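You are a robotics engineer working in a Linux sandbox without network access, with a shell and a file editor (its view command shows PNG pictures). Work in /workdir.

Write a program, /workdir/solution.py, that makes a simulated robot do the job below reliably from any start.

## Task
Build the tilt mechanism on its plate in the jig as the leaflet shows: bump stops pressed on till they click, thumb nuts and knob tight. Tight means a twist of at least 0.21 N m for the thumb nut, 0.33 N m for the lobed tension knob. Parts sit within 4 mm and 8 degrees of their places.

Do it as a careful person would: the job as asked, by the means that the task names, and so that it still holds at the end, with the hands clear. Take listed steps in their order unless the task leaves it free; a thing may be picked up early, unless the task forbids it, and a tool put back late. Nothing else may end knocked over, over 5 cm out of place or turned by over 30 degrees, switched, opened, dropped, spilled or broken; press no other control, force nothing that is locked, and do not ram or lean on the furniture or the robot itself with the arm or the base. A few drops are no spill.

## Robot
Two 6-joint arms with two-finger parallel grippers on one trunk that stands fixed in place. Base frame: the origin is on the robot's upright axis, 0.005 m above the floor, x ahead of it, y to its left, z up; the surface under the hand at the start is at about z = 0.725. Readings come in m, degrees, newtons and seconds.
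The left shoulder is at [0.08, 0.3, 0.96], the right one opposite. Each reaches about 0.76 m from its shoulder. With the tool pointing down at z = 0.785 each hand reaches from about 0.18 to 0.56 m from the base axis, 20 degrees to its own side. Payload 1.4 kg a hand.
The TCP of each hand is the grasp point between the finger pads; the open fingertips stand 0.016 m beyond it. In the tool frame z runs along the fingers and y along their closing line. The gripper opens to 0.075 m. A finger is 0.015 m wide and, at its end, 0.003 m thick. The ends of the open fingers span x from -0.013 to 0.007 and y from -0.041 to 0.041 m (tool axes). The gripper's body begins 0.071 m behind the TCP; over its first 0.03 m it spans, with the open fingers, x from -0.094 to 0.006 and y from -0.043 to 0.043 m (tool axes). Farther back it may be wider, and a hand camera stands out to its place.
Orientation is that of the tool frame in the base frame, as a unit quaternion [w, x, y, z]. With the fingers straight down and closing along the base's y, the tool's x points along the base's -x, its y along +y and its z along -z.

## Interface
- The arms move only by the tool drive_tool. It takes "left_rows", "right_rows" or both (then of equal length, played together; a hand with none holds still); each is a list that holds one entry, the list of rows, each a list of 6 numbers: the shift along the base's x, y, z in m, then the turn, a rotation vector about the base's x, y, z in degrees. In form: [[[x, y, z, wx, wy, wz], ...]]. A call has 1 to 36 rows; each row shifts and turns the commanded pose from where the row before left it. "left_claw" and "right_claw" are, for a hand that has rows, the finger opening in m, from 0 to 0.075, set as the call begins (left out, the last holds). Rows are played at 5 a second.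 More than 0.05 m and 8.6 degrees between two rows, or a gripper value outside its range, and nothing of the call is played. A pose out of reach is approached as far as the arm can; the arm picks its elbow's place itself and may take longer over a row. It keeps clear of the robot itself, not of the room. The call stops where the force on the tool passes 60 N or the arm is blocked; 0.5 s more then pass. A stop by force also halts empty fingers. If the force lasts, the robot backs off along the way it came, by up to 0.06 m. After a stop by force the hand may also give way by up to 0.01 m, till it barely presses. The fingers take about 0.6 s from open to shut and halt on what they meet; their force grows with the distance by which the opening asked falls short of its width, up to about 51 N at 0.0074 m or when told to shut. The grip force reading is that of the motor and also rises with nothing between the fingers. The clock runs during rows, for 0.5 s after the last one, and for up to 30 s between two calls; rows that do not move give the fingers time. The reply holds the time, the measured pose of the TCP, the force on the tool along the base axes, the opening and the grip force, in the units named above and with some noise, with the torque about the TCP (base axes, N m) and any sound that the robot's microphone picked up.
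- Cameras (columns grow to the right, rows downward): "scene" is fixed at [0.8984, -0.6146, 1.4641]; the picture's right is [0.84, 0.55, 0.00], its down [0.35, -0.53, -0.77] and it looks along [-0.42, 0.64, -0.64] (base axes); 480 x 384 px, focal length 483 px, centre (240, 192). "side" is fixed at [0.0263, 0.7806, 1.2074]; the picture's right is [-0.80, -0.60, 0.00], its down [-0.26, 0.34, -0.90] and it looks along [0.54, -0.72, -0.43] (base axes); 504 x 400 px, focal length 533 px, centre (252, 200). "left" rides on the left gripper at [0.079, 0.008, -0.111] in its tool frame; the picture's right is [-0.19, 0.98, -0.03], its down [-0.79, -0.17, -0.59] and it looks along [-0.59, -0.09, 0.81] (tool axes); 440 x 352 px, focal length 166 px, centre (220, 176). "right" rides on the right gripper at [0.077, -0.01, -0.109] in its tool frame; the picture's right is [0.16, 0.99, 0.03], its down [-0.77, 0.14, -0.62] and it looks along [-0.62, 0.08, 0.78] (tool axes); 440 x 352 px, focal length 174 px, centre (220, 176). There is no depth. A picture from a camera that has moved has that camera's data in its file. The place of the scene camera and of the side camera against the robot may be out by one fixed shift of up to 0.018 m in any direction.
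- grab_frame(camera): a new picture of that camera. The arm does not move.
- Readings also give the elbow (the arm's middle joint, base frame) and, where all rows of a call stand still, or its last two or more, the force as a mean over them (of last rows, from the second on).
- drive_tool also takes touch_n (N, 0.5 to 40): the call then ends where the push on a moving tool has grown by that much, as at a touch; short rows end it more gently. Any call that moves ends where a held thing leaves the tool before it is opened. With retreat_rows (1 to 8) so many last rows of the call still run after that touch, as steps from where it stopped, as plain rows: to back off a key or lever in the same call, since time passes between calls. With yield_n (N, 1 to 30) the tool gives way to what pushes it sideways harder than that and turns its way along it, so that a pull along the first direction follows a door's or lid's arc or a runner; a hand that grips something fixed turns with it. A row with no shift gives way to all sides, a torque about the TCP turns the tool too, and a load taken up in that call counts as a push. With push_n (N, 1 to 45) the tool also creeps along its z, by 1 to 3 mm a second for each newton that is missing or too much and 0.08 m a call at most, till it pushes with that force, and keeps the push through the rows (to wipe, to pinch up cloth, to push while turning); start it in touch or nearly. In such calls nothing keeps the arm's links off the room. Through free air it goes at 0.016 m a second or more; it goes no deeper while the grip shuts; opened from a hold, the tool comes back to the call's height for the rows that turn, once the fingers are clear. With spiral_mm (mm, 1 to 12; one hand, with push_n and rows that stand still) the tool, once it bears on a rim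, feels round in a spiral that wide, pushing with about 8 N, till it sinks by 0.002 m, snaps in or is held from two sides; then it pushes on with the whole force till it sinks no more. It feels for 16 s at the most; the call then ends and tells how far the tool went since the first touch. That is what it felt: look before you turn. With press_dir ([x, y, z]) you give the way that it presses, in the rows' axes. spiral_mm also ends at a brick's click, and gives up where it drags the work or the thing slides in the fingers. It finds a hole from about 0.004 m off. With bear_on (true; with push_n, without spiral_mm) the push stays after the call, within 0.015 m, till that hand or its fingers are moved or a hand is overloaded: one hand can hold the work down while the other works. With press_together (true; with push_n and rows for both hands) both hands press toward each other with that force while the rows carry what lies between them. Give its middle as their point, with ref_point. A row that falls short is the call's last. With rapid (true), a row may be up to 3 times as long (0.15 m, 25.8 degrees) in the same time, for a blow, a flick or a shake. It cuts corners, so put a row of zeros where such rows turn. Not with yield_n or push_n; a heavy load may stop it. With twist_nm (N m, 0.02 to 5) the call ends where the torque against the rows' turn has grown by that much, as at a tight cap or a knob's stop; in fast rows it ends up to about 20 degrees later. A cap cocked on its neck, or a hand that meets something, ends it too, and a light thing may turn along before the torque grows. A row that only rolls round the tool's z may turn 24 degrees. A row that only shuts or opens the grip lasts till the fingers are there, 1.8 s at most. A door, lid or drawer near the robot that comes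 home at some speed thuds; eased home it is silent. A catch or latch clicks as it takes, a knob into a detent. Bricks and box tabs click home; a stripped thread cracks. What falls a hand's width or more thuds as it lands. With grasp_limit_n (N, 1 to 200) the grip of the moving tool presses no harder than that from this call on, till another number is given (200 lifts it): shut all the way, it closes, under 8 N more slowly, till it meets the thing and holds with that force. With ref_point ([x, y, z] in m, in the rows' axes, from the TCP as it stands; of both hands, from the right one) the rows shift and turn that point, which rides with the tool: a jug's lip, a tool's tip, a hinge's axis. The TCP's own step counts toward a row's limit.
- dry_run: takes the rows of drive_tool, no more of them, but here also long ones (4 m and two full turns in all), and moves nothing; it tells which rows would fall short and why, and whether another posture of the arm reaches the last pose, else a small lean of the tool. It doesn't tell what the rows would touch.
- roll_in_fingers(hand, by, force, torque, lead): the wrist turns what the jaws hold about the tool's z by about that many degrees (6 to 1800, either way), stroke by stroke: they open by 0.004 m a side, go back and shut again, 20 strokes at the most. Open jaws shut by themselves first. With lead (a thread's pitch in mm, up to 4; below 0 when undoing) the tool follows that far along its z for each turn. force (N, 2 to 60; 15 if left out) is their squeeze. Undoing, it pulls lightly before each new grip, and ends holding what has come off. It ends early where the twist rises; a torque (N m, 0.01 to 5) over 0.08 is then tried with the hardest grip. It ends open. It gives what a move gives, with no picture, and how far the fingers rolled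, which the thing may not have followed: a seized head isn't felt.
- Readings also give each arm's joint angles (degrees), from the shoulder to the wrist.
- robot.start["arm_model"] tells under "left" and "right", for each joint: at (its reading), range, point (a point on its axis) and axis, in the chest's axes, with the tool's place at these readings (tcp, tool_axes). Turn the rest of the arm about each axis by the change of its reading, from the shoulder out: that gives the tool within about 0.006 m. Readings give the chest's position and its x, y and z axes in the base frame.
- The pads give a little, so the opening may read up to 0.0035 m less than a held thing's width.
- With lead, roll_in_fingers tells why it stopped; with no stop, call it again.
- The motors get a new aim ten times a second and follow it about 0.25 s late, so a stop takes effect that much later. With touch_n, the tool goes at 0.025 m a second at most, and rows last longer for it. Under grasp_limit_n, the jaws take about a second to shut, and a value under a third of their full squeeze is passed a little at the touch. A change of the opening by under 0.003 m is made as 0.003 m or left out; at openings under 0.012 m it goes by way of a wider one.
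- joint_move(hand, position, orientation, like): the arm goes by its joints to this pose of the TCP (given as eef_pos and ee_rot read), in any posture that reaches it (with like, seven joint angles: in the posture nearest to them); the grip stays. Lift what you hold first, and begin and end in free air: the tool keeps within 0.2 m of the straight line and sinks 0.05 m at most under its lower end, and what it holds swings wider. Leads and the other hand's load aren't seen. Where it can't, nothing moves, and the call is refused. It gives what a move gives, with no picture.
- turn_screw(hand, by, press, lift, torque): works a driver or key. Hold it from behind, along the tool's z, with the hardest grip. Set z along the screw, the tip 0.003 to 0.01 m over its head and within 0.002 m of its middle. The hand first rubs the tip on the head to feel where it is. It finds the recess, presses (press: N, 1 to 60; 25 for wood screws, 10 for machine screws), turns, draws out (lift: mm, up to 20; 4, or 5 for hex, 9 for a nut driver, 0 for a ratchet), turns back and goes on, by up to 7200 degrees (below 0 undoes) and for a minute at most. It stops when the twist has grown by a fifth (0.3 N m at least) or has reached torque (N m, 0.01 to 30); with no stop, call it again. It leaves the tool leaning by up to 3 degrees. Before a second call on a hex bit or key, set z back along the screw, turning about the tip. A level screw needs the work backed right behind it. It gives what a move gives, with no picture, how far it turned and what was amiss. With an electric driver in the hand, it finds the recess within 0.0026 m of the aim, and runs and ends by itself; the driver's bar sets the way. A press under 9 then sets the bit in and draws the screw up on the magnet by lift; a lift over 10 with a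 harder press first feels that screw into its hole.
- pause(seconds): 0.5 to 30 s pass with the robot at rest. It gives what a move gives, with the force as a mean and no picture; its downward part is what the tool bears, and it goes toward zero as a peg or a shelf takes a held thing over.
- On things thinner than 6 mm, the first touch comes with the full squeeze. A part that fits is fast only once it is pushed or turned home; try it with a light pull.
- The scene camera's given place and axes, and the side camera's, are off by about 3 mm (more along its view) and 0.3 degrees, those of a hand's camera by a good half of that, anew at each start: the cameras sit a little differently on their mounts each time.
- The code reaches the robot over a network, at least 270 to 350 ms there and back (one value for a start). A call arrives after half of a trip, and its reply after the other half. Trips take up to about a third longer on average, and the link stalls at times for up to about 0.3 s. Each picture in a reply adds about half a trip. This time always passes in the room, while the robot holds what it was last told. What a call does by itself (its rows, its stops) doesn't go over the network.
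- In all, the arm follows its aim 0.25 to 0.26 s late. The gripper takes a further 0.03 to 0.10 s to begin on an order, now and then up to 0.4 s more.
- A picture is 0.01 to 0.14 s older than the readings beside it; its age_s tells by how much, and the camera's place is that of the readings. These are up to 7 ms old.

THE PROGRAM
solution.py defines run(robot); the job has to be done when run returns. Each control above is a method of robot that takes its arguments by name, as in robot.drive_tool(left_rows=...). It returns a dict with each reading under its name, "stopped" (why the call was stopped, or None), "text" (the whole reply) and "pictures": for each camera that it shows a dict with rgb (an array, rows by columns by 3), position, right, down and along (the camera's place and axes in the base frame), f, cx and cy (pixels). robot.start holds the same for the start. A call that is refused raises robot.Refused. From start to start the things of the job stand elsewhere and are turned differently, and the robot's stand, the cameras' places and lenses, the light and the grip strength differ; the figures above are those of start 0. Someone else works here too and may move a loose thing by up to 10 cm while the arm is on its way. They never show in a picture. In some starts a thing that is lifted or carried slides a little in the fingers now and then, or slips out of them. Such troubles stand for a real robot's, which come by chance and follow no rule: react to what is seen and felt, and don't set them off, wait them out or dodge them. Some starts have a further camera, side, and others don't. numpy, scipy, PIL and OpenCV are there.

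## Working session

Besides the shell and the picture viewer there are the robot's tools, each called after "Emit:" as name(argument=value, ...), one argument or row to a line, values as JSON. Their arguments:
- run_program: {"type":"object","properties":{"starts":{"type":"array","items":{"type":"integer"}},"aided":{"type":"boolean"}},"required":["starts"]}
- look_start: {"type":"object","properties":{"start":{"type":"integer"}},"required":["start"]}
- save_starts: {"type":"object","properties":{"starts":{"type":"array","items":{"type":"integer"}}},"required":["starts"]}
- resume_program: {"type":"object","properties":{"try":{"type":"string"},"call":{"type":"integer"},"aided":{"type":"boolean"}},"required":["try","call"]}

Start 0 reads:
t: 0.0
left_eef_pos: [0.3022, 0.2969, 1.0271]
left_ee_rot: [0.005, -0.001, 1.0, -0.003]
left_force: [0.5, 0.2, -0.4]
left_ft_torque: [0.0, 0.0, 0.01]
left_gripper_width: 0.0749
left_grip_force: 0.0
left_joint angles: [0.5, 3.4, 0.0, 90.3, 85.8, 89.7, 0.6]
left_elbow: [0.0959, 0.2998, 1.2239]
right_eef_pos: [0.3799, -0.4395, 0.9507]
right_ee_rot: [0.004, 0.001, 1.0, -0.006]
right_force: [-0.3, -0.1, 0.4]
right_ft_torque: [-0.03, 0.0, 0.01]
right_gripper_width: 0.0749
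right_grip_force: 0.1
right_joint angles: [-20.7, 25.8, 0.0, 79.4, 74.2, 90.6, -20.7]
right_elbow: [0.1858, -0.348, 1.1982]
chest position: [-0.0001, -0.0001, 0.96]
chest axes: [[1.0, 0.0, 0.0], [0.0, 1.0, 0.0], [0.0, 0.0, 1.0]]
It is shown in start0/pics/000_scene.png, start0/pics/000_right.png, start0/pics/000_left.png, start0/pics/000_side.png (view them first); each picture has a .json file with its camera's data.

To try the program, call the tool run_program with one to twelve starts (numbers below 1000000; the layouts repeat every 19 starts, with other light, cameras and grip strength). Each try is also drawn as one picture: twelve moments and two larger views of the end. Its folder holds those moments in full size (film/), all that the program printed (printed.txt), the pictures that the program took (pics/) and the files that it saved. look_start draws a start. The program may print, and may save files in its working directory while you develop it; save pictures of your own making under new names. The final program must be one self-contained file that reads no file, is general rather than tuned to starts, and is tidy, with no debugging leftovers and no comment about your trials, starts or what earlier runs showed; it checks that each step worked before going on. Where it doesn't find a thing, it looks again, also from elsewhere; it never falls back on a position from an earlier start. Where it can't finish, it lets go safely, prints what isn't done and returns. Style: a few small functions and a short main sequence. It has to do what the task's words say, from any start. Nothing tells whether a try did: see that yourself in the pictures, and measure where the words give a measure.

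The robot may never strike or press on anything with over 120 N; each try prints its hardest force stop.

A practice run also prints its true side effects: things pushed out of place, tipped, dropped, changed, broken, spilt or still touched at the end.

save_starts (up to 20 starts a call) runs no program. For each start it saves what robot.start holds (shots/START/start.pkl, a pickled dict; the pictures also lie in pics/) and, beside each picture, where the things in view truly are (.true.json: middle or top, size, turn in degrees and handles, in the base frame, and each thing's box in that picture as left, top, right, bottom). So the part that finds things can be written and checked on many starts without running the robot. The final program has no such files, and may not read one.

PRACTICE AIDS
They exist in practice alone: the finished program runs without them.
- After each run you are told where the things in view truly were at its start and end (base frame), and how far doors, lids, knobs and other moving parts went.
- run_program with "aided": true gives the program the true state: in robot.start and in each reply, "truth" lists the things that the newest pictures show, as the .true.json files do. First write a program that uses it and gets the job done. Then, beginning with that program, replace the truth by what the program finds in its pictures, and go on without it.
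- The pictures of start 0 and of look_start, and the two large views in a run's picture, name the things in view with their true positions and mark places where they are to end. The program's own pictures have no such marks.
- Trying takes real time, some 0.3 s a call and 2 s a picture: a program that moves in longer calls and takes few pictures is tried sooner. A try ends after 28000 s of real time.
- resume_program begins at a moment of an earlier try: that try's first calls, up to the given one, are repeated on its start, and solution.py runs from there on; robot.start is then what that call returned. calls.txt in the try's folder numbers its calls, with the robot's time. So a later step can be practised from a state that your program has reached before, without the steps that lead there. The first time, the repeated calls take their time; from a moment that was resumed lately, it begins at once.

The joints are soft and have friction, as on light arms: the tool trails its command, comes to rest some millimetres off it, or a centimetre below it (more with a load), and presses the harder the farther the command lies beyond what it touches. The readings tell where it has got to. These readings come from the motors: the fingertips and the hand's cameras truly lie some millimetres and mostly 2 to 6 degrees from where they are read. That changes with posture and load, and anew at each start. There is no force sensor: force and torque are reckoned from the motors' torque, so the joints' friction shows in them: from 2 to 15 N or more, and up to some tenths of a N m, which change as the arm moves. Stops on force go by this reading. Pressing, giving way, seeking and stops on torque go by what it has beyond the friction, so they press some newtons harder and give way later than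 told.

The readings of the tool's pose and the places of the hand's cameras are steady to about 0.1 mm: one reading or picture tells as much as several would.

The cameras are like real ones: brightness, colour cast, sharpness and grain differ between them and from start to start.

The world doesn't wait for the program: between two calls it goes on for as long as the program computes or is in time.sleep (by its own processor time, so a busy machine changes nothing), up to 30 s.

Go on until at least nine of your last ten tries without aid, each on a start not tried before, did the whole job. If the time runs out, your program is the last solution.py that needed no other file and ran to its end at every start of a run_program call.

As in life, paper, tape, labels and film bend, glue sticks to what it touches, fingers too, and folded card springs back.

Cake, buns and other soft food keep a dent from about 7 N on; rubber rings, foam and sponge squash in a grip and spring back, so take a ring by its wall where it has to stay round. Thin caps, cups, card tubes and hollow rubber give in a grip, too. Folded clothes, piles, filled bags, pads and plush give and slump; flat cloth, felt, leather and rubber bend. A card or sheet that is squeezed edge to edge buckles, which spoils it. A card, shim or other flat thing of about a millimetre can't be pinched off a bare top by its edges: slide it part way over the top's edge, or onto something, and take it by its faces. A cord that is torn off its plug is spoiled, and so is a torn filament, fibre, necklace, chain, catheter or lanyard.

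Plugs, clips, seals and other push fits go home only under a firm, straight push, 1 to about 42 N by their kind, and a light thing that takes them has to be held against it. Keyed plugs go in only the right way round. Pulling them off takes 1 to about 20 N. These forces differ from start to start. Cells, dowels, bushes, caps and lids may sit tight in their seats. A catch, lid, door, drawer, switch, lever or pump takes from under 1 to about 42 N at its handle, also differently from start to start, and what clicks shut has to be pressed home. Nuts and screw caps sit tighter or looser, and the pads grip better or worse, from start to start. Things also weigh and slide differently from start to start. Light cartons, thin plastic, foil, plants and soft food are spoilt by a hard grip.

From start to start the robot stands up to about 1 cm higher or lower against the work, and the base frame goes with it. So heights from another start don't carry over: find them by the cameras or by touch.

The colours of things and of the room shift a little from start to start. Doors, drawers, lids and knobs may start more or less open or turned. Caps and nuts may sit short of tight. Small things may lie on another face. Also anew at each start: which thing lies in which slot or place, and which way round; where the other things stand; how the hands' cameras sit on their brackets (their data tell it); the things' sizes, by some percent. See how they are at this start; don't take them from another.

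```bash
cd /workdir; ls -laR . | head -60; for f in start0/pics/*.json; do echo $f; cat $f; echo; done; nproc; free -g; python3 -c "import sys,numpy,scipy,cv2;print(sys.version,numpy.__version__,scipy.__version__,cv2.__version__)"
```

```text
.:
total 16
drwxr-xr-x  4 agent agent 4096 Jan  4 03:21 .
drwxr-xr-x 22 root  root  4096 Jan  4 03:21 ..
drwxr-xr-x  2 agent agent 4096 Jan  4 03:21 pics
drwxr-xr-x  3 agent agent 4096 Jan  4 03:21 start0

./pics:
total 8
drwxr-xr-x 2 agent agent 4096 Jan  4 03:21 .
drwxr-xr-x 4 agent agent 4096 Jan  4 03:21 ..

./start0:
total 12
drwxr-xr-x 3 agent agent 4096 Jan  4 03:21 .
drwxr-xr-x 4 agent agent 4096 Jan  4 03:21 ..
drwxr-xr-x 2 agent agent 4096 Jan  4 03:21 pics

./start0/pics:
total 1048
drwxr-xr-x 2 agent agent   4096 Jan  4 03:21 .
drwxr-xr-x 3 agent agent   4096 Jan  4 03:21 ..
-rw-r--r-- 1 agent agent    197 Jan  1  1970 000_left.json
-rw-r--r-- 1 agent agent 239462 Jan  1  1970 000_left.png
-rw-r--r-- 1 agent agent    196 Jan  1  1970 000_right.json
-rw-r--r-- 1 agent agent 183571 Jan  1  1970 000_right.png
-rw-r--r-- 1 agent agent    197 Jan  1  1970 000_scene.json
-rw-r--r-- 1 agent agent 301945 Jan  1  1970 000_scene.png
-rw-r--r-- 1 agent agent    197 Jan  1  1970 000_side.json
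-rw-r--r-- 1 agent agent 316757 Jan  1  1970 000_side.png
start0/pics/000_left.json
{"position": [0.2212, 0.3048, 1.1376], "right": [0.1874, 0.982, 0.025], "down": [0.7827, -0.1647, 0.6002], "along": [0.5935, -0.0928, -0.7994], "f": 165.5, "cx": 220.0, "cy": 176.0, "age_s": 0.032}
start0/pics/000_right.json
{"position": [0.3018, -0.4475, 1.06], "right": [-0.1551, 0.987, -0.0419], "down": [0.7652, 0.1469, 0.6268], "along": [0.6249, 0.0651, -0.778], "f": 173.5, "cx": 220.0, "cy": 176.0, "age_s": 0.041}
start0/pics/000_scene.json
{"position": [0.8984, -0.6146, 1.4641], "right": [0.8363, 0.5483, 0.0], "down": [0.3506, -0.5347, -0.7689], "along": [-0.4216, 0.643, -0.6394], "f": 482.6, "cx": 240.0, "cy": 192.0, "age_s": 0.095}
start0/pics/000_side.json
{"position": [0.0263, 0.7806, 1.2074], "right": [-0.7978, -0.6029, 0.0], "down": [-0.259, 0.3428, -0.903], "along": [0.5444, -0.7204, -0.4297], "f": 532.6, "cx": 252.0, "cy": 200.0, "age_s": 0.051}
2
               total        used        free      shared  buff/cache   available
Mem:               3           0           3           0           0           3
Swap:              0           0           0
3.13.15 (main, Aug  5 2026, 12:25:43) [GCC 15.3.0] 2.3.5 1.16.1 4.12.0
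```

View /workdir/start0/pics/000_scene.png

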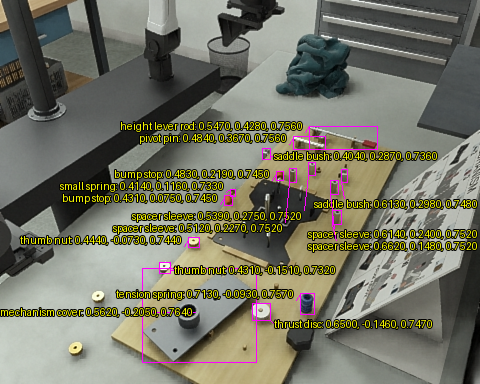

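View /workdir/start0/pics/000_right.png

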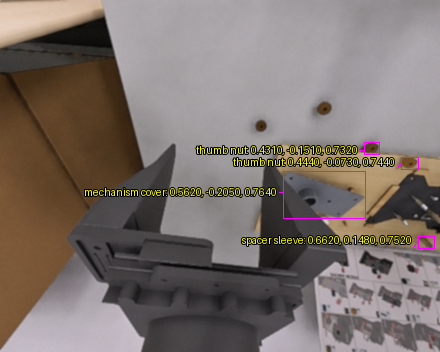

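View /workdir/start0/pics/000_left.png

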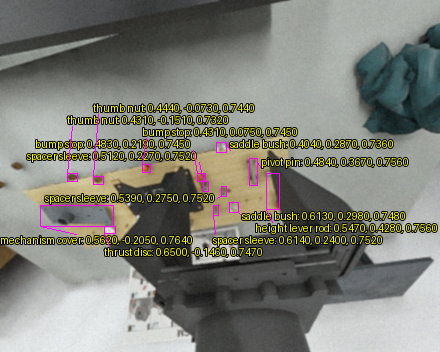

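View /workdir/start0/pics/000_side.png

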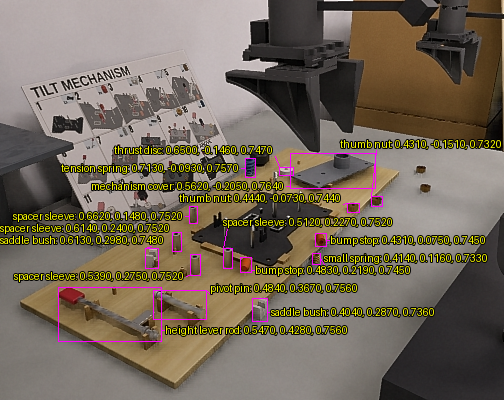

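Emit:
save_starts(
  starts=[0,1,2,3,4,5,6,7,8,9,10,11,12,13,14,15,16,17,18],
)

```text
shots/0: start.pkl, pics/000_scene.true.json, pics/000_right.true.json, pics/000_left.true.json, pics/000_side.true.json
shots/1: start.pkl, pics/000_scene.true.json, pics/000_right.true.json, pics/000_left.true.json, pics/000_side.true.json
shots/2: start.pkl, pics/000_scene.true.json, pics/000_right.true.json, pics/000_left.true.json, pics/000_side.true.json
shots/3: start.pkl, pics/000_scene.true.json, pics/000_right.true.json, pics/000_left.true.json, pics/000_side.true.json
shots/4: start.pkl, pics/000_scene.true.json, pics/000_right.true.json, pics/000_left.true.json, pics/000_side.true.json
shots/5: start.pkl, pics/000_scene.true.json, pics/000_right.true.json, pics/000_left.true.json, pics/000_side.true.json
shots/6: start.pkl, pics/000_scene.true.json, pics/000_right.true.json, pics/000_left.true.json, pics/000_side.true.json
shots/7: start.pkl, pics/000_scene.true.json, pics/000_right.true.json, pics/000_left.true.json, pics/000_side.true.json
shots/8: start.pkl, pics/000_scene.true.json, pics/000_right.true.json, pics/000_left.true.json, pics/000_side.true.json
shots/9: start.pkl, pics/000_scene.true.json, pics/000_right.true.json, pics/000_left.true.json, pics/000_side.true.json
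shots/10: start.pkl, pics/000_scene.true.json, pics/000_right.true.json, pics/000_left.true.json, pics/000_side.true.json
shots/11: start.pkl, pics/000_scene.true.json, pics/000_right.true.json, pics/000_left.true.json, pics/000_side.true.json
shots/12: start.pkl, pics/000_scene.true.json, pics/000_right.true.json, pics/000_left.true.json, pics/000_side.true.json
shots/13: start.pkl, pics/000_scene.true.json, pics/000_right.true.json, pics/000_left.true.json, pics/000_side.true.json
shots/14: start.pkl, pics/000_scene.true.json, pics/000_right.true.json, pics/000_left.true.json, pics/000_side.true.json
shots/15: start.pkl, pics/000_scene.true.json, pics/000_right.true.json, pics/000_left.true.json, pics/000_side.true.json
shots/16: start.pkl, pics/000_scene.true.json, pics/000_right.true.json, pics/000_left.true.json, pics/000_side.true.json
shots/17: start.pkl, pics/000_scene.true.json, pics/000_right.true.json, pics/000_left.true.json, pics/000_side.true.json
shots/18: start.pkl, pics/000_scene.true.json, pics/000_right.true.json, pics/000_left.true.json, pics/000_side.true.json
```

```bash
cd /workdir; ls shots/0 shots/0/pics; cat shots/0/pics/000_scene.true.json; echo; cat shots/0/pics/000_side.true.json; python3 -c "
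import pickle
s=pickle.load(open('shots/0/start.pkl','rb'))
for k,v in s.items():
    if k=='pictures':
        for c,p in v.items(): print(c,{a:(b if a!='rgb' else b.shape) for a,b in p.items()})
    else: print(k,':',v)
"
```

```text
shots/0:
pics
start.pkl

shots/0/pics:
000_left.json
000_left.png
000_left.true.json
000_right.json
000_right.png
000_right.true.json
000_scene.json
000_scene.png
000_scene.true.json
000_side.json
000_side.png
000_side.true.json
{"time_s": 0.0, "things": [{"name": "saddle bush", "centre": [0.404, 0.287, 0.736], "size": [0.024, 0.012, 0.022], "yaw": 99.0, "tilt": 0, "foot_top_z": [0.725, 0.747], "box": [262, 148, 270, 159]}, {"name": "saddle bush", "centre": [0.613, 0.298, 0.748], "size": [0.024, 0.012, 0.022], "yaw": 118.0, "tilt": 0, "foot_top_z": [0.737, 0.759], "box": [341, 169, 347, 182]}, {"name": "pivot pin", "centre": [0.484, 0.367, 0.756], "size": [0.014, 0.083, 0.014], "yaw": -86.0, "tilt": 9, "foot_top_z": [0.748, 0.764], "box": [293, 136, 325, 149]}, {"name": "small spring", "centre": [0.414, 0.116, 0.733], "size": [0.013, 0.013, 0.015], "yaw": 56.0, "tilt": 0, "foot_top_z": [0.725, 0.74], "box": [230, 189, 235, 196]}, {"name": "height lever rod", "centre": [0.547, 0.428, 0.756], "size": [0.044, 0.182, 0.014], "yaw": -86.0, "tilt": 0, "foot_top_z": [0.749, 0.763], "box": [309, 126, 377, 149]}, {"name": "spacer sleeve", "centre": [0.539, 0.275, 0.752], "size": [0.014, 0.014, 0.03], "yaw": 7.0, "tilt": 0, "foot_top_z": [0.737, 0.767], "box": [308, 162, 315, 175]}, {"name": "spacer sleeve", "centre": [0.512, 0.227, 0.752], "size": [0.014, 0.014, 0.03], "yaw": 34.0, "tilt": 0, "foot_top_z": [0.737, 0.767], "box": [289, 168, 296, 182]}, {"name": "spacer sleeve", "centre": [0.614, 0.24, 0.752], "size": [0.014, 0.014, 0.03], "yaw": 105.0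, "tilt": 0, "foot_top_z": [0.737, 0.767], "box": [330, 180, 338, 194]}, {"name": "spacer sleeve", "centre": [0.662, 0.148, 0.752], "size": [0.014, 0.014, 0.03], "yaw": 53.0, "tilt": 0, "foot_top_z": [0.737, 0.767], "box": [332, 210, 341, 224]}, {"name": "mechanism cover", "centre": [0.562, -0.205, 0.764], "size": [0.195, 0.083, 0.03], "yaw": 79.0, "tilt": 0, "foot_top_z": [0.749, 0.779], "box": [142, 268, 256, 362]}, {"name": "tension spring", "centre": [0.713, -0.093, 0.757], "size": [0.023, 0.023, 0.039], "yaw": 16.0, "tilt": 0, "foot_top_z": [0.737, 0.777], "box": [300, 293, 314, 314]}, {"name": "thrust disc", "centre": [0.65, -0.146, 0.747], "size": [0.032, 0.032, 0.008], "yaw": -86.0, "tilt": 0, "foot_top_z": [0.743, 0.751], "box": [252, 303, 270, 320]}, {"name": "bump stop", "centre": [0.483, 0.219, 0.745], "size": [0.016, 0.016, 0.021], "yaw": -157.0, "tilt": 90, "foot_top_z": [0.737, 0.753], "box": [276, 171, 283, 180]}, {"name": "bump stop", "centre": [0.431, 0.075, 0.745], "size": [0.016, 0.016, 0.021], "yaw": -132.0, "tilt": 90, "foot_top_z": [0.737, 0.753], "box": [224, 195, 232, 205]}, {"name": "thumb nut", "centre": [0.431, -0.151, 0.732], "size": [0.022, 0.022, 0.013], "yaw": -64.0, "tilt": 0, "foot_top_z": [0.725, 0.738], "box": [159, 262, 170, 273]}, {"name": "thumb nut", "centre": [0.444, -0.073, 0.744], "size": [0.022, 0.022, 0.013], "yaw": 139.0, "tilt": 0, "foot_top_z": [0.737, 0.75], "box": [188, 237, 199, 247]}]}
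{"time_s": 0.0, "things": [{"name": "saddle bush", "centre": [0.404, 0.287, 0.736], "size": [0.024, 0.012, 0.022], "yaw": 99.0, "tilt": 0, "foot_top_z": [0.725, 0.747], "box": [252, 298, 267, 321]}, {"name": "saddle bush", "centre": [0.613, 0.298, 0.748], "size": [0.024, 0.012, 0.022], "yaw": 118.0, "tilt": 0, "foot_top_z": [0.737, 0.759], "box": [145, 248, 158, 268]}, {"name": "pivot pin", "centre": [0.484, 0.367, 0.756], "size": [0.014, 0.083, 0.014], "yaw": -86.0, "tilt": 9, "foot_top_z": [0.748, 0.764], "box": [153, 290, 206, 319]}, {"name": "small spring", "centre": [0.414, 0.116, 0.733], "size": [0.013, 0.013, 0.015], "yaw": 56.0, "tilt": 0, "foot_top_z": [0.725, 0.74], "box": [312, 253, 320, 264]}, {"name": "height lever rod", "centre": [0.547, 0.428, 0.756], "size": [0.044, 0.182, 0.014], "yaw": -86.0, "tilt": 0, "foot_top_z": [0.749, 0.763], "box": [58, 287, 161, 341]}, {"name": "spacer sleeve", "centre": [0.539, 0.275, 0.752], "size": [0.014, 0.014, 0.03], "yaw": 7.0, "tilt": 0, "foot_top_z": [0.737, 0.767], "box": [190, 254, 200, 275]}, {"name": "spacer sleeve", "centre": [0.512, 0.227, 0.752], "size": [0.014, 0.014, 0.03], "yaw": 34.0, "tilt": 0, "foot_top_z": [0.737, 0.767], "box": [223, 248, 232, 268]}, {"name": "spacer sleeve", "centre": [0.614, 0.24, 0.752], "size": [0.014, 0.014, 0.03], "yaw": 105.0, "tilt": 0, "foot_top_z": [0.737, 0.767], "box": [172, 232, 181, 251]}, {"name": "spacer sleeve", "centre": [0.662, 0.148, 0.752], "size": [0.014, 0.014, 0.03], "yaw": 53.0, "tilt": 0, "foot_top_z": [0.737, 0.767], "box": [189, 206, 197, 223]}, {"name": "mechanism cover", "centre": [0.562, -0.205, 0.764], "size": [0.195, 0.083, 0.03], "yaw": 79.0, "tilt": 0, "foot_top_z": [0.749, 0.779], "box": [290, 153, 375, 188]}, {"name": "tension spring", "centre": [0.713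, -0.093, 0.757], "size": [0.023, 0.023, 0.039], "yaw": 16.0, "tilt": 0, "foot_top_z": [0.737, 0.777], "box": [245, 158, 255, 177]}, {"name": "thrust disc", "centre": [0.65, -0.146, 0.747], "size": [0.032, 0.032, 0.008], "yaw": -86.0, "tilt": 0, "foot_top_z": [0.743, 0.751], "box": [279, 167, 293, 175]}, {"name": "bump stop", "centre": [0.483, 0.219, 0.745], "size": [0.016, 0.016, 0.021], "yaw": -157.0, "tilt": 90, "foot_top_z": [0.737, 0.753], "box": [240, 257, 251, 272]}, {"name": "bump stop", "centre": [0.431, 0.075, 0.745], "size": [0.016, 0.016, 0.021], "yaw": -132.0, "tilt": 90, "foot_top_z": [0.737, 0.753], "box": [315, 233, 326, 246]}, {"name": "thumb nut", "centre": [0.431, -0.151, 0.732], "size": [0.022, 0.022, 0.013], "yaw": -64.0, "tilt": 0, "foot_top_z": [0.725, 0.738], "box": [371, 196, 382, 206]}, {"name": "thumb nut", "centre": [0.444, -0.073, 0.744], "size": [0.022, 0.022, 0.013], "yaw": 139.0, "tilt": 0, "foot_top_z": [0.737, 0.75], "box": [347, 203, 359, 212]}]}stopped : None
text : t: 0.0
left_eef_pos: [0.3022, 0.2969, 1.0271]
left_ee_rot: [0.005, -0.001, 1.0, -0.003]
left_force: [0.5, 0.2, -0.4]
left_ft_torque: [0.0, 0.0, 0.01]
left_gripper_width: 0.0749
left_grip_force: 0.0
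left_joint angles: [0.5, 3.4, 0.0, 90.3, 85.8, 89.7, 0.6]
left_elbow: [0.0959, 0.2998, 1.2239]
right_eef_pos: [0.3799, -0.4395, 0.9507]
right_ee_rot: [0.004, 0.001, 1.0, -0.006]
right_force: [-0.3, -0.1, 0.4]
right_ft_torque: [-0.03, 0.0, 0.01]
right_gripper_width: 0.0749
right_grip_force: 0.1
right_joint angles: [-20.7, 25.8, 0.0, 79.4, 74.2, 90.6, -20.7]
right_elbow: [0.1858, -0.348, 1.1982]
chest position: [-0.0001, -0.0001, 0.96]
chest axes: [[1.0, 0.0, 0.0], [0.0, 1.0, 0.0], [0.0, 0.0, 1.0]]
t : 0.0
left_eef_pos : [0.3022, 0.2969, 1.0271]
left_ee_rot : [0.005, -0.001, 1.0, -0.003]
left_force : [0.5, 0.2, -0.4]
left_ft_torque : [0.0, 0.0, 0.01]
left_gripper_width : 0.0749
left_grip_force : 0.0
left_joint angles : [0.5, 3.4, 0.0, 90.3, 85.8, 89.7, 0.6]
left_elbow : [0.0959, 0.2998, 1.2239]
right_eef_pos : [0.3799, -0.4395, 0.9507]
right_ee_rot : [0.004, 0.001, 1.0, -0.006]
right_force : [-0.3, -0.1, 0.4]
right_ft_torque : [-0.03, 0.0, 0.01]
right_gripper_width : 0.0749
right_grip_force : 0.1
right_joint angles : [-20.7, 25.8, 0.0, 79.4, 74.2, 90.6, -20.7]
right_elbow : [0.1858, -0.348, 1.1982]
chest position : [-0.0001, -0.0001, 0.96]
chest axes : [[1.0, 0.0, 0.0], [0.0, 1.0, 0.0], [0.0, 0.0, 1.0]]
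scene {'position': array([ 0.8984, -0.6146,  1.4641]), 'right': array([0.8363, 0.5483, 0.    ]), 'down': array([ 0.3506, -0.5347, -0.7689]), 'along': array([-0.4216,  0.643 , -0.6394]), 'f': 482.6, 'cx': 240.0, 'cy': 192.0, 'age_s': 0.095, 'rgb': (384, 480, 3)}
right {'position': array([ 0.3018, -0.4475,  1.06  ]), 'right': array([-0.1551,  0.987 , -0.0419]), 'down': array([0.7652, 0.1469, 0.6268]), 'along': array([ 0.6249,  0.0651, -0.778 ]), 'f': 173.5, 'cx': 220.0, 'cy': 176.0, 'age_s': 0.041, 'rgb': (352, 440, 3)}
left {'position': array([0.2212, 0.3048, 1.1376]), 'right': array([0.1874, 0.982 , 0.025 ]), 'down': array([ 0.7827, -0.1647,  0.6002]), 'along': array([ 0.5935, -0.0928, -0.7994]), 'f': 165.5, 'cx': 220.0, 'cy': 176.0, 'age_s': 0.032, 'rgb': (352, 440, 3)}
side {'position': array([0.0263, 0.7806, 1.2074]), 'right': array([-0.7978, -0.6029,  0.    ]), 'down': array([-0.259 ,  0.3428, -0.903 ]), 'along': array([ 0.5444, -0.7204, -0.4297]), 'f': 532.6, 'cx': 252.0, 'cy': 200.0, 'age_s': 0.051, 'rgb': (400, 504, 3)}
arm_model : {'left': {'at': [0.47, 3.37, 0.0, 90.27, 85.76, 89.75, 0.57], 'range': [[-148.0, 173.0], [-88.0, 118.0], [0.0, 0.0], [2.0, 175.0], [-88.0, 88.0], [2.0, 178.0], [-118.0, 118.0]], 'point': [[0.06, 0.3, -0.0409], [0.08, 0.2998, 0.0], [0.08, 0.2998, 0.0], [0.0955, 0.2997, 0.2635], [0.3438, 0.2977, 0.3079], [0.3841, 0.2973, 0.2343], [0.345, 0.2975, 0.1986]], 'axis': [[0.0, 0.0, -1.0], [0.0082, 1.0, 0.0], [0.0, 0.0, 0.0], [0.0082, 1.0, 0.0], [0.0082, 1.0, 0.0], [0.9999, -0.0082, 0.0105], [-0.0104, 0.0045, 0.9999]], 'slides': [False, False, False, False, False, False, False], 'tcp': [0.3023, 0.2968, 0.0671], 'tool_axes': [[-0.9999, -0.0017, -0.0104], [-0.0017, 1.0, -0.0045], [0.0104, -0.0045, -0.9999]]}, 'right': {'at': [-20.74, 25.83, 0.0, 79.36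, 74.2, 90.55, -20.68], 'range': [[-148.0, 173.0], [-88.0, 118.0], [0.0, 0.0], [2.0, 175.0], [-88.0, 88.0], [2.0, 178.0], [-118.0, 118.0]], 'point': [[0.06, -0.3, -0.0409], [0.0787, -0.3071, 0.0], [0.0787, -0.3071, 0.0], [0.1863, -0.3478, 0.2376], [0.4221, -0.4371, 0.2313], [0.4598, -0.4514, 0.1578], [0.4231, -0.4378, 0.1221]], 'axis': [[0.0, 0.0, 1.0], [0.3541, 0.9352, 0.0], [0.0, 0.0, 0.0], [0.3541, 0.9352, 0.0], [0.3541, 0.9352, 0.0], [-0.9351, 0.3541, -0.0107], [0.0066, -0.0128, -0.9999]], 'slides': [False, False, False, False, False, False, False], 'tcp': [0.3799, -0.4395, -0.0092], 'tool_axes': [[-1.0, 0.0011, -0.0066], [0.0012, 0.9999, -0.0128], [0.0066, -0.0128, -0.9999]]}}
```

```bash
cd /workdir; mkdir -p tmp; cat > up.py <<'E'
import sys,cv2
def up(src,dst,s=3,box=None):
    im=cv2.imread(src)
    if box: im=im[box[1]:box[3],box[0]:box[2]]
    cv2.imwrite(dst,cv2.resize(im,None,fx=s,fy=s,interpolation=cv2.INTER_CUBIC))
if __name__=='__main__':
    a=sys.argv
    up(a[1],a[2],float(a[3]) if len(a)>3 else 3,[int(x) for x in a[4:8]] if len(a)>4 else None)
E
python3 up.py shots/0/pics/000_scene.png tmp/a.png 3; python3 up.py shots/0/pics/000_side.png tmp/b.png 3
```

```text
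(no output)
```

View /workdir/tmp/a.png

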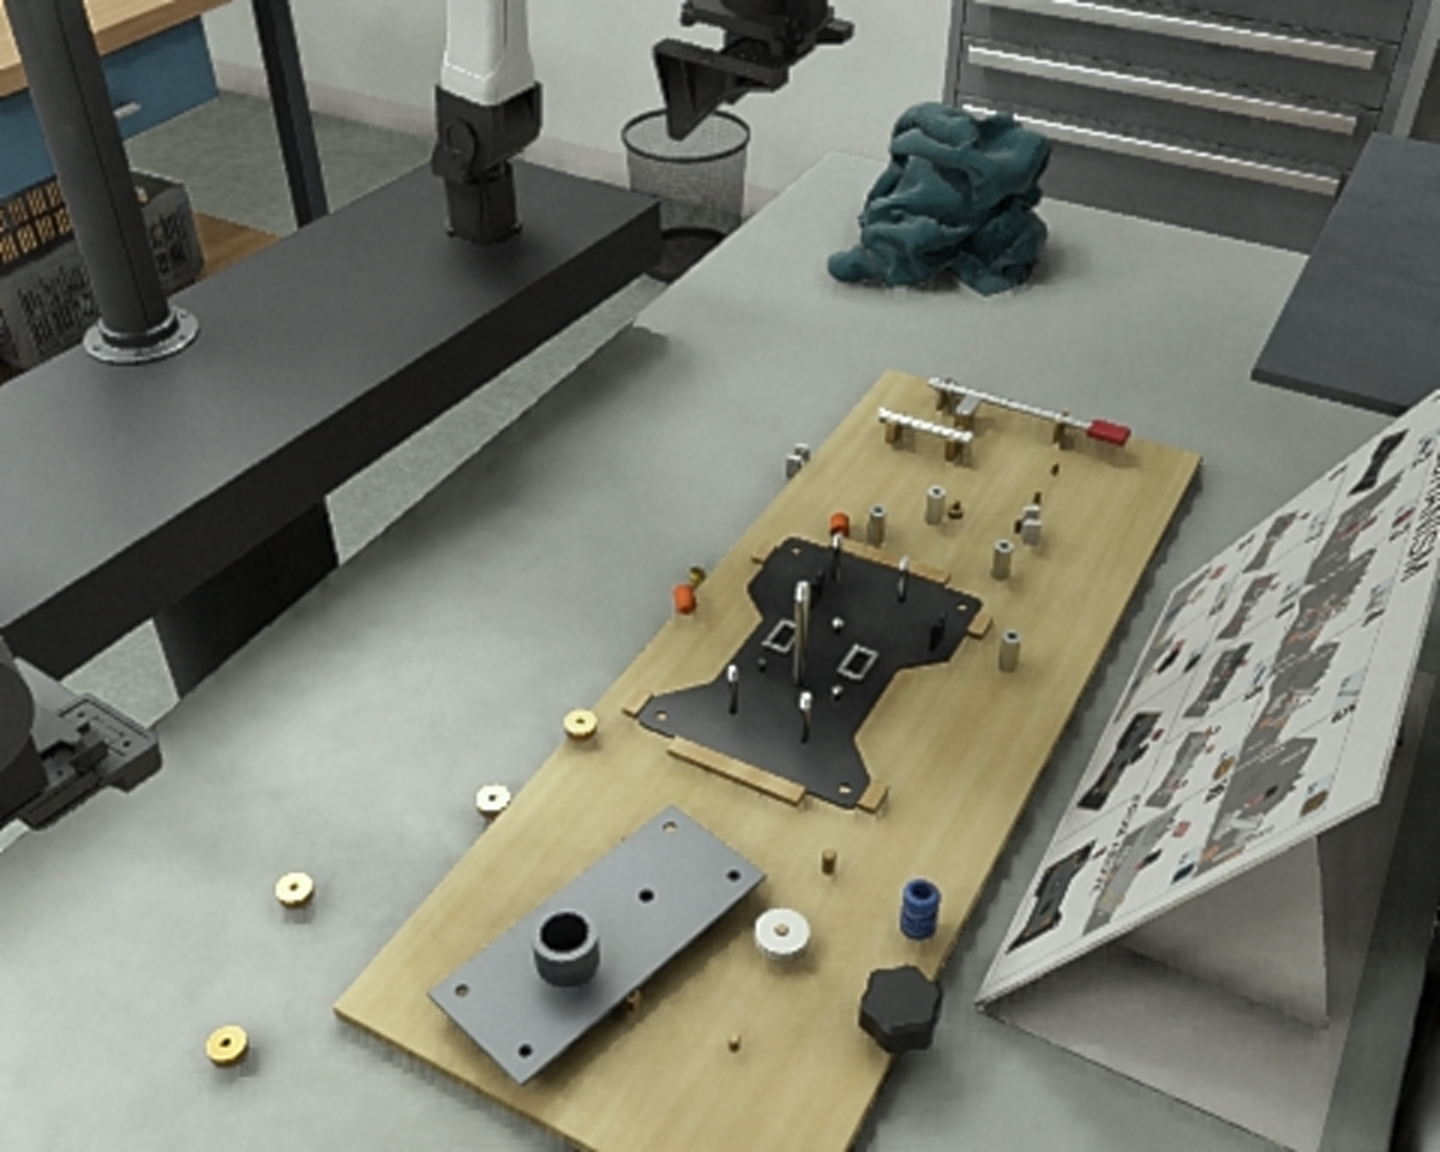

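View /workdir/tmp/b.png

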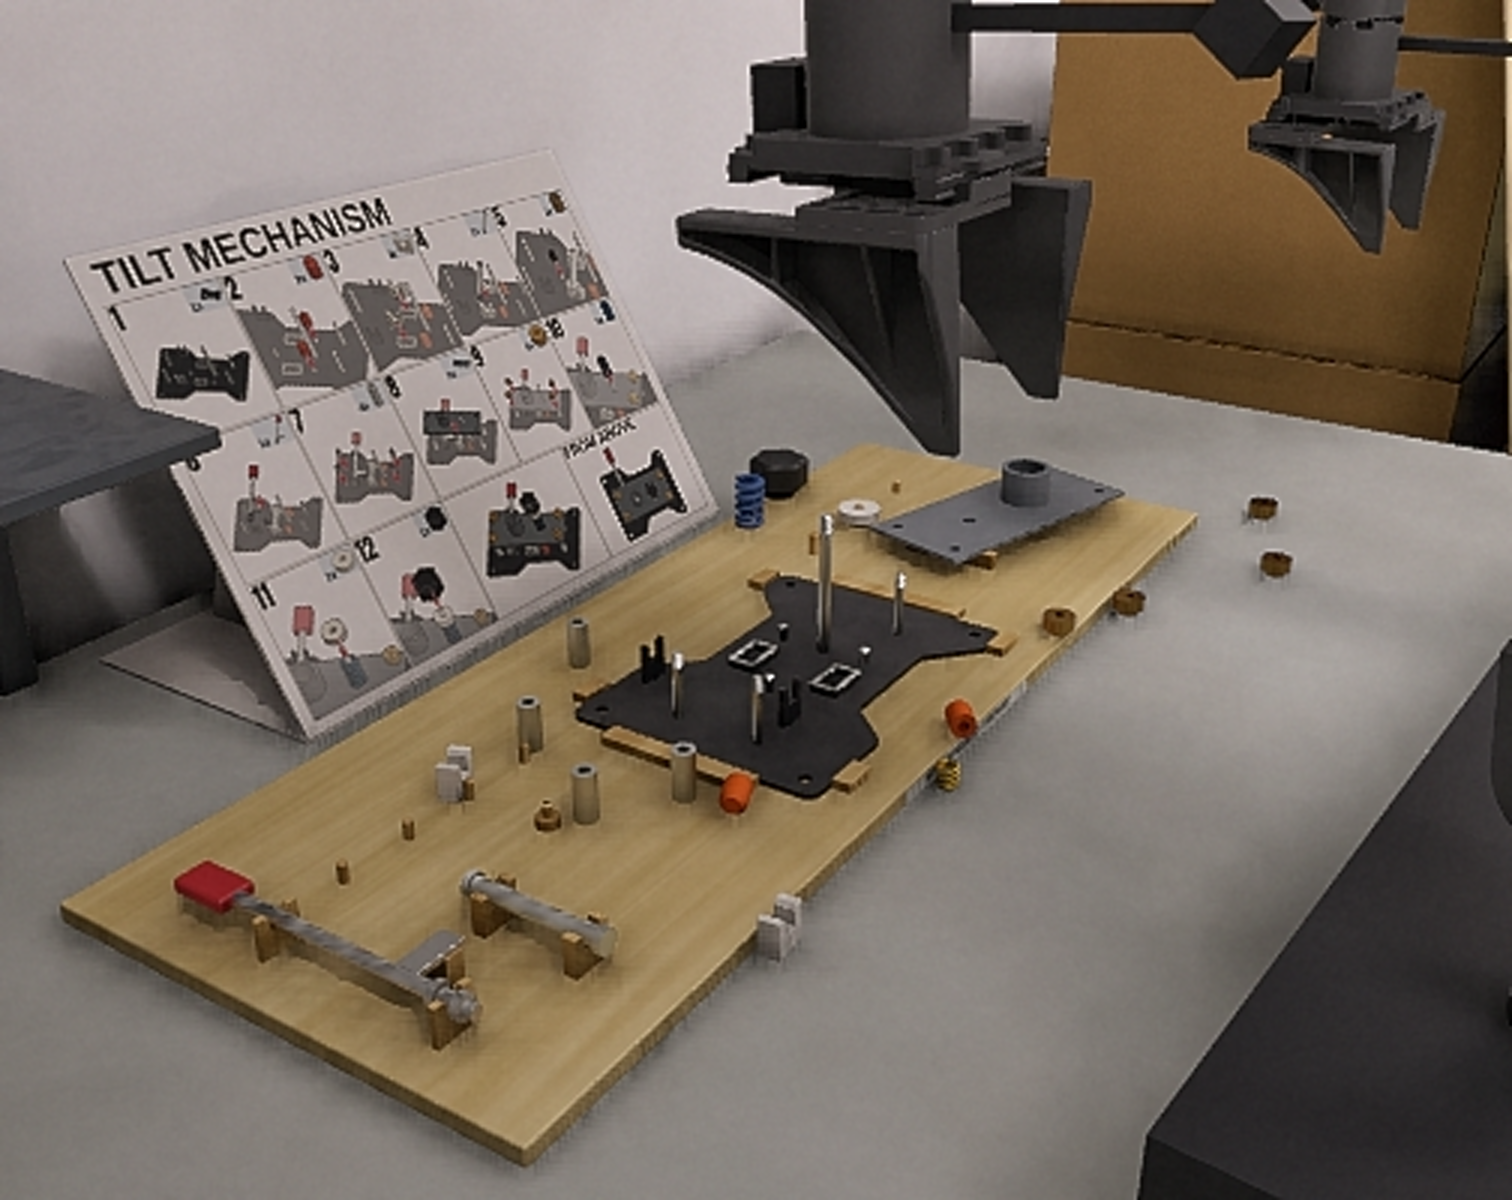

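```bash
cd /workdir; cat > tmp/m.py <<'E'
import cv2,numpy as np,os
for cam in ['scene','side']:
    ims=[]
    for i in range(19):
        im=cv2.imread(f'shots/{i}/pics/000_{cam}.png')
        if im is None: im=np.zeros((400,504,3),np.uint8)
        print(cam,i,im.shape)
        im=cv2.resize(im,(480,384)); cv2.putText(im,str(i),(5,25),0,0.9,(0,255,255),2); ims.append(im)
    ims+= [ims[0]*0]*5
    for k in range(2):
        cv2.imwrite(f'tmp/all_{cam}{k}.png',np.vstack([np.hstack(ims[k*12+r*4:k*12+r*4+4]) for r in range(3)]))
E
python3 tmp/m.py
```

```text
scene 0 (384, 480, 3)
scene 1 (384, 480, 3)
scene 2 (384, 480, 3)
scene 3 (384, 480, 3)
scene 4 (384, 480, 3)
scene 5 (384, 480, 3)
scene 6 (384, 480, 3)
scene 7 (384, 480, 3)
scene 8 (384, 480, 3)
scene 9 (384, 480, 3)
scene 10 (384, 480, 3)
scene 11 (384, 480, 3)
scene 12 (384, 480, 3)
scene 13 (384, 480, 3)
scene 14 (384, 480, 3)
scene 15 (384, 480, 3)
scene 16 (384, 480, 3)
scene 17 (384, 480, 3)
scene 18 (384, 480, 3)
side 0 (400, 504, 3)
side 1 (400, 504, 3)
side 2 (400, 504, 3)
side 3 (400, 504, 3)
side 4 (400, 504, 3)
side 5 (400, 504, 3)
side 6 (400, 504, 3)
side 7 (400, 504, 3)
side 8 (400, 504, 3)
side 9 (400, 504, 3)
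side 10 (400, 504, 3)
side 11 (400, 504, 3)
side 12 (400, 504, 3)
side 13 (400, 504, 3)
side 14 (400, 504, 3)
side 15 (400, 504, 3)
side 16 (400, 504, 3)
side 17 (400, 504, 3)
side 18 (400, 504, 3)
```

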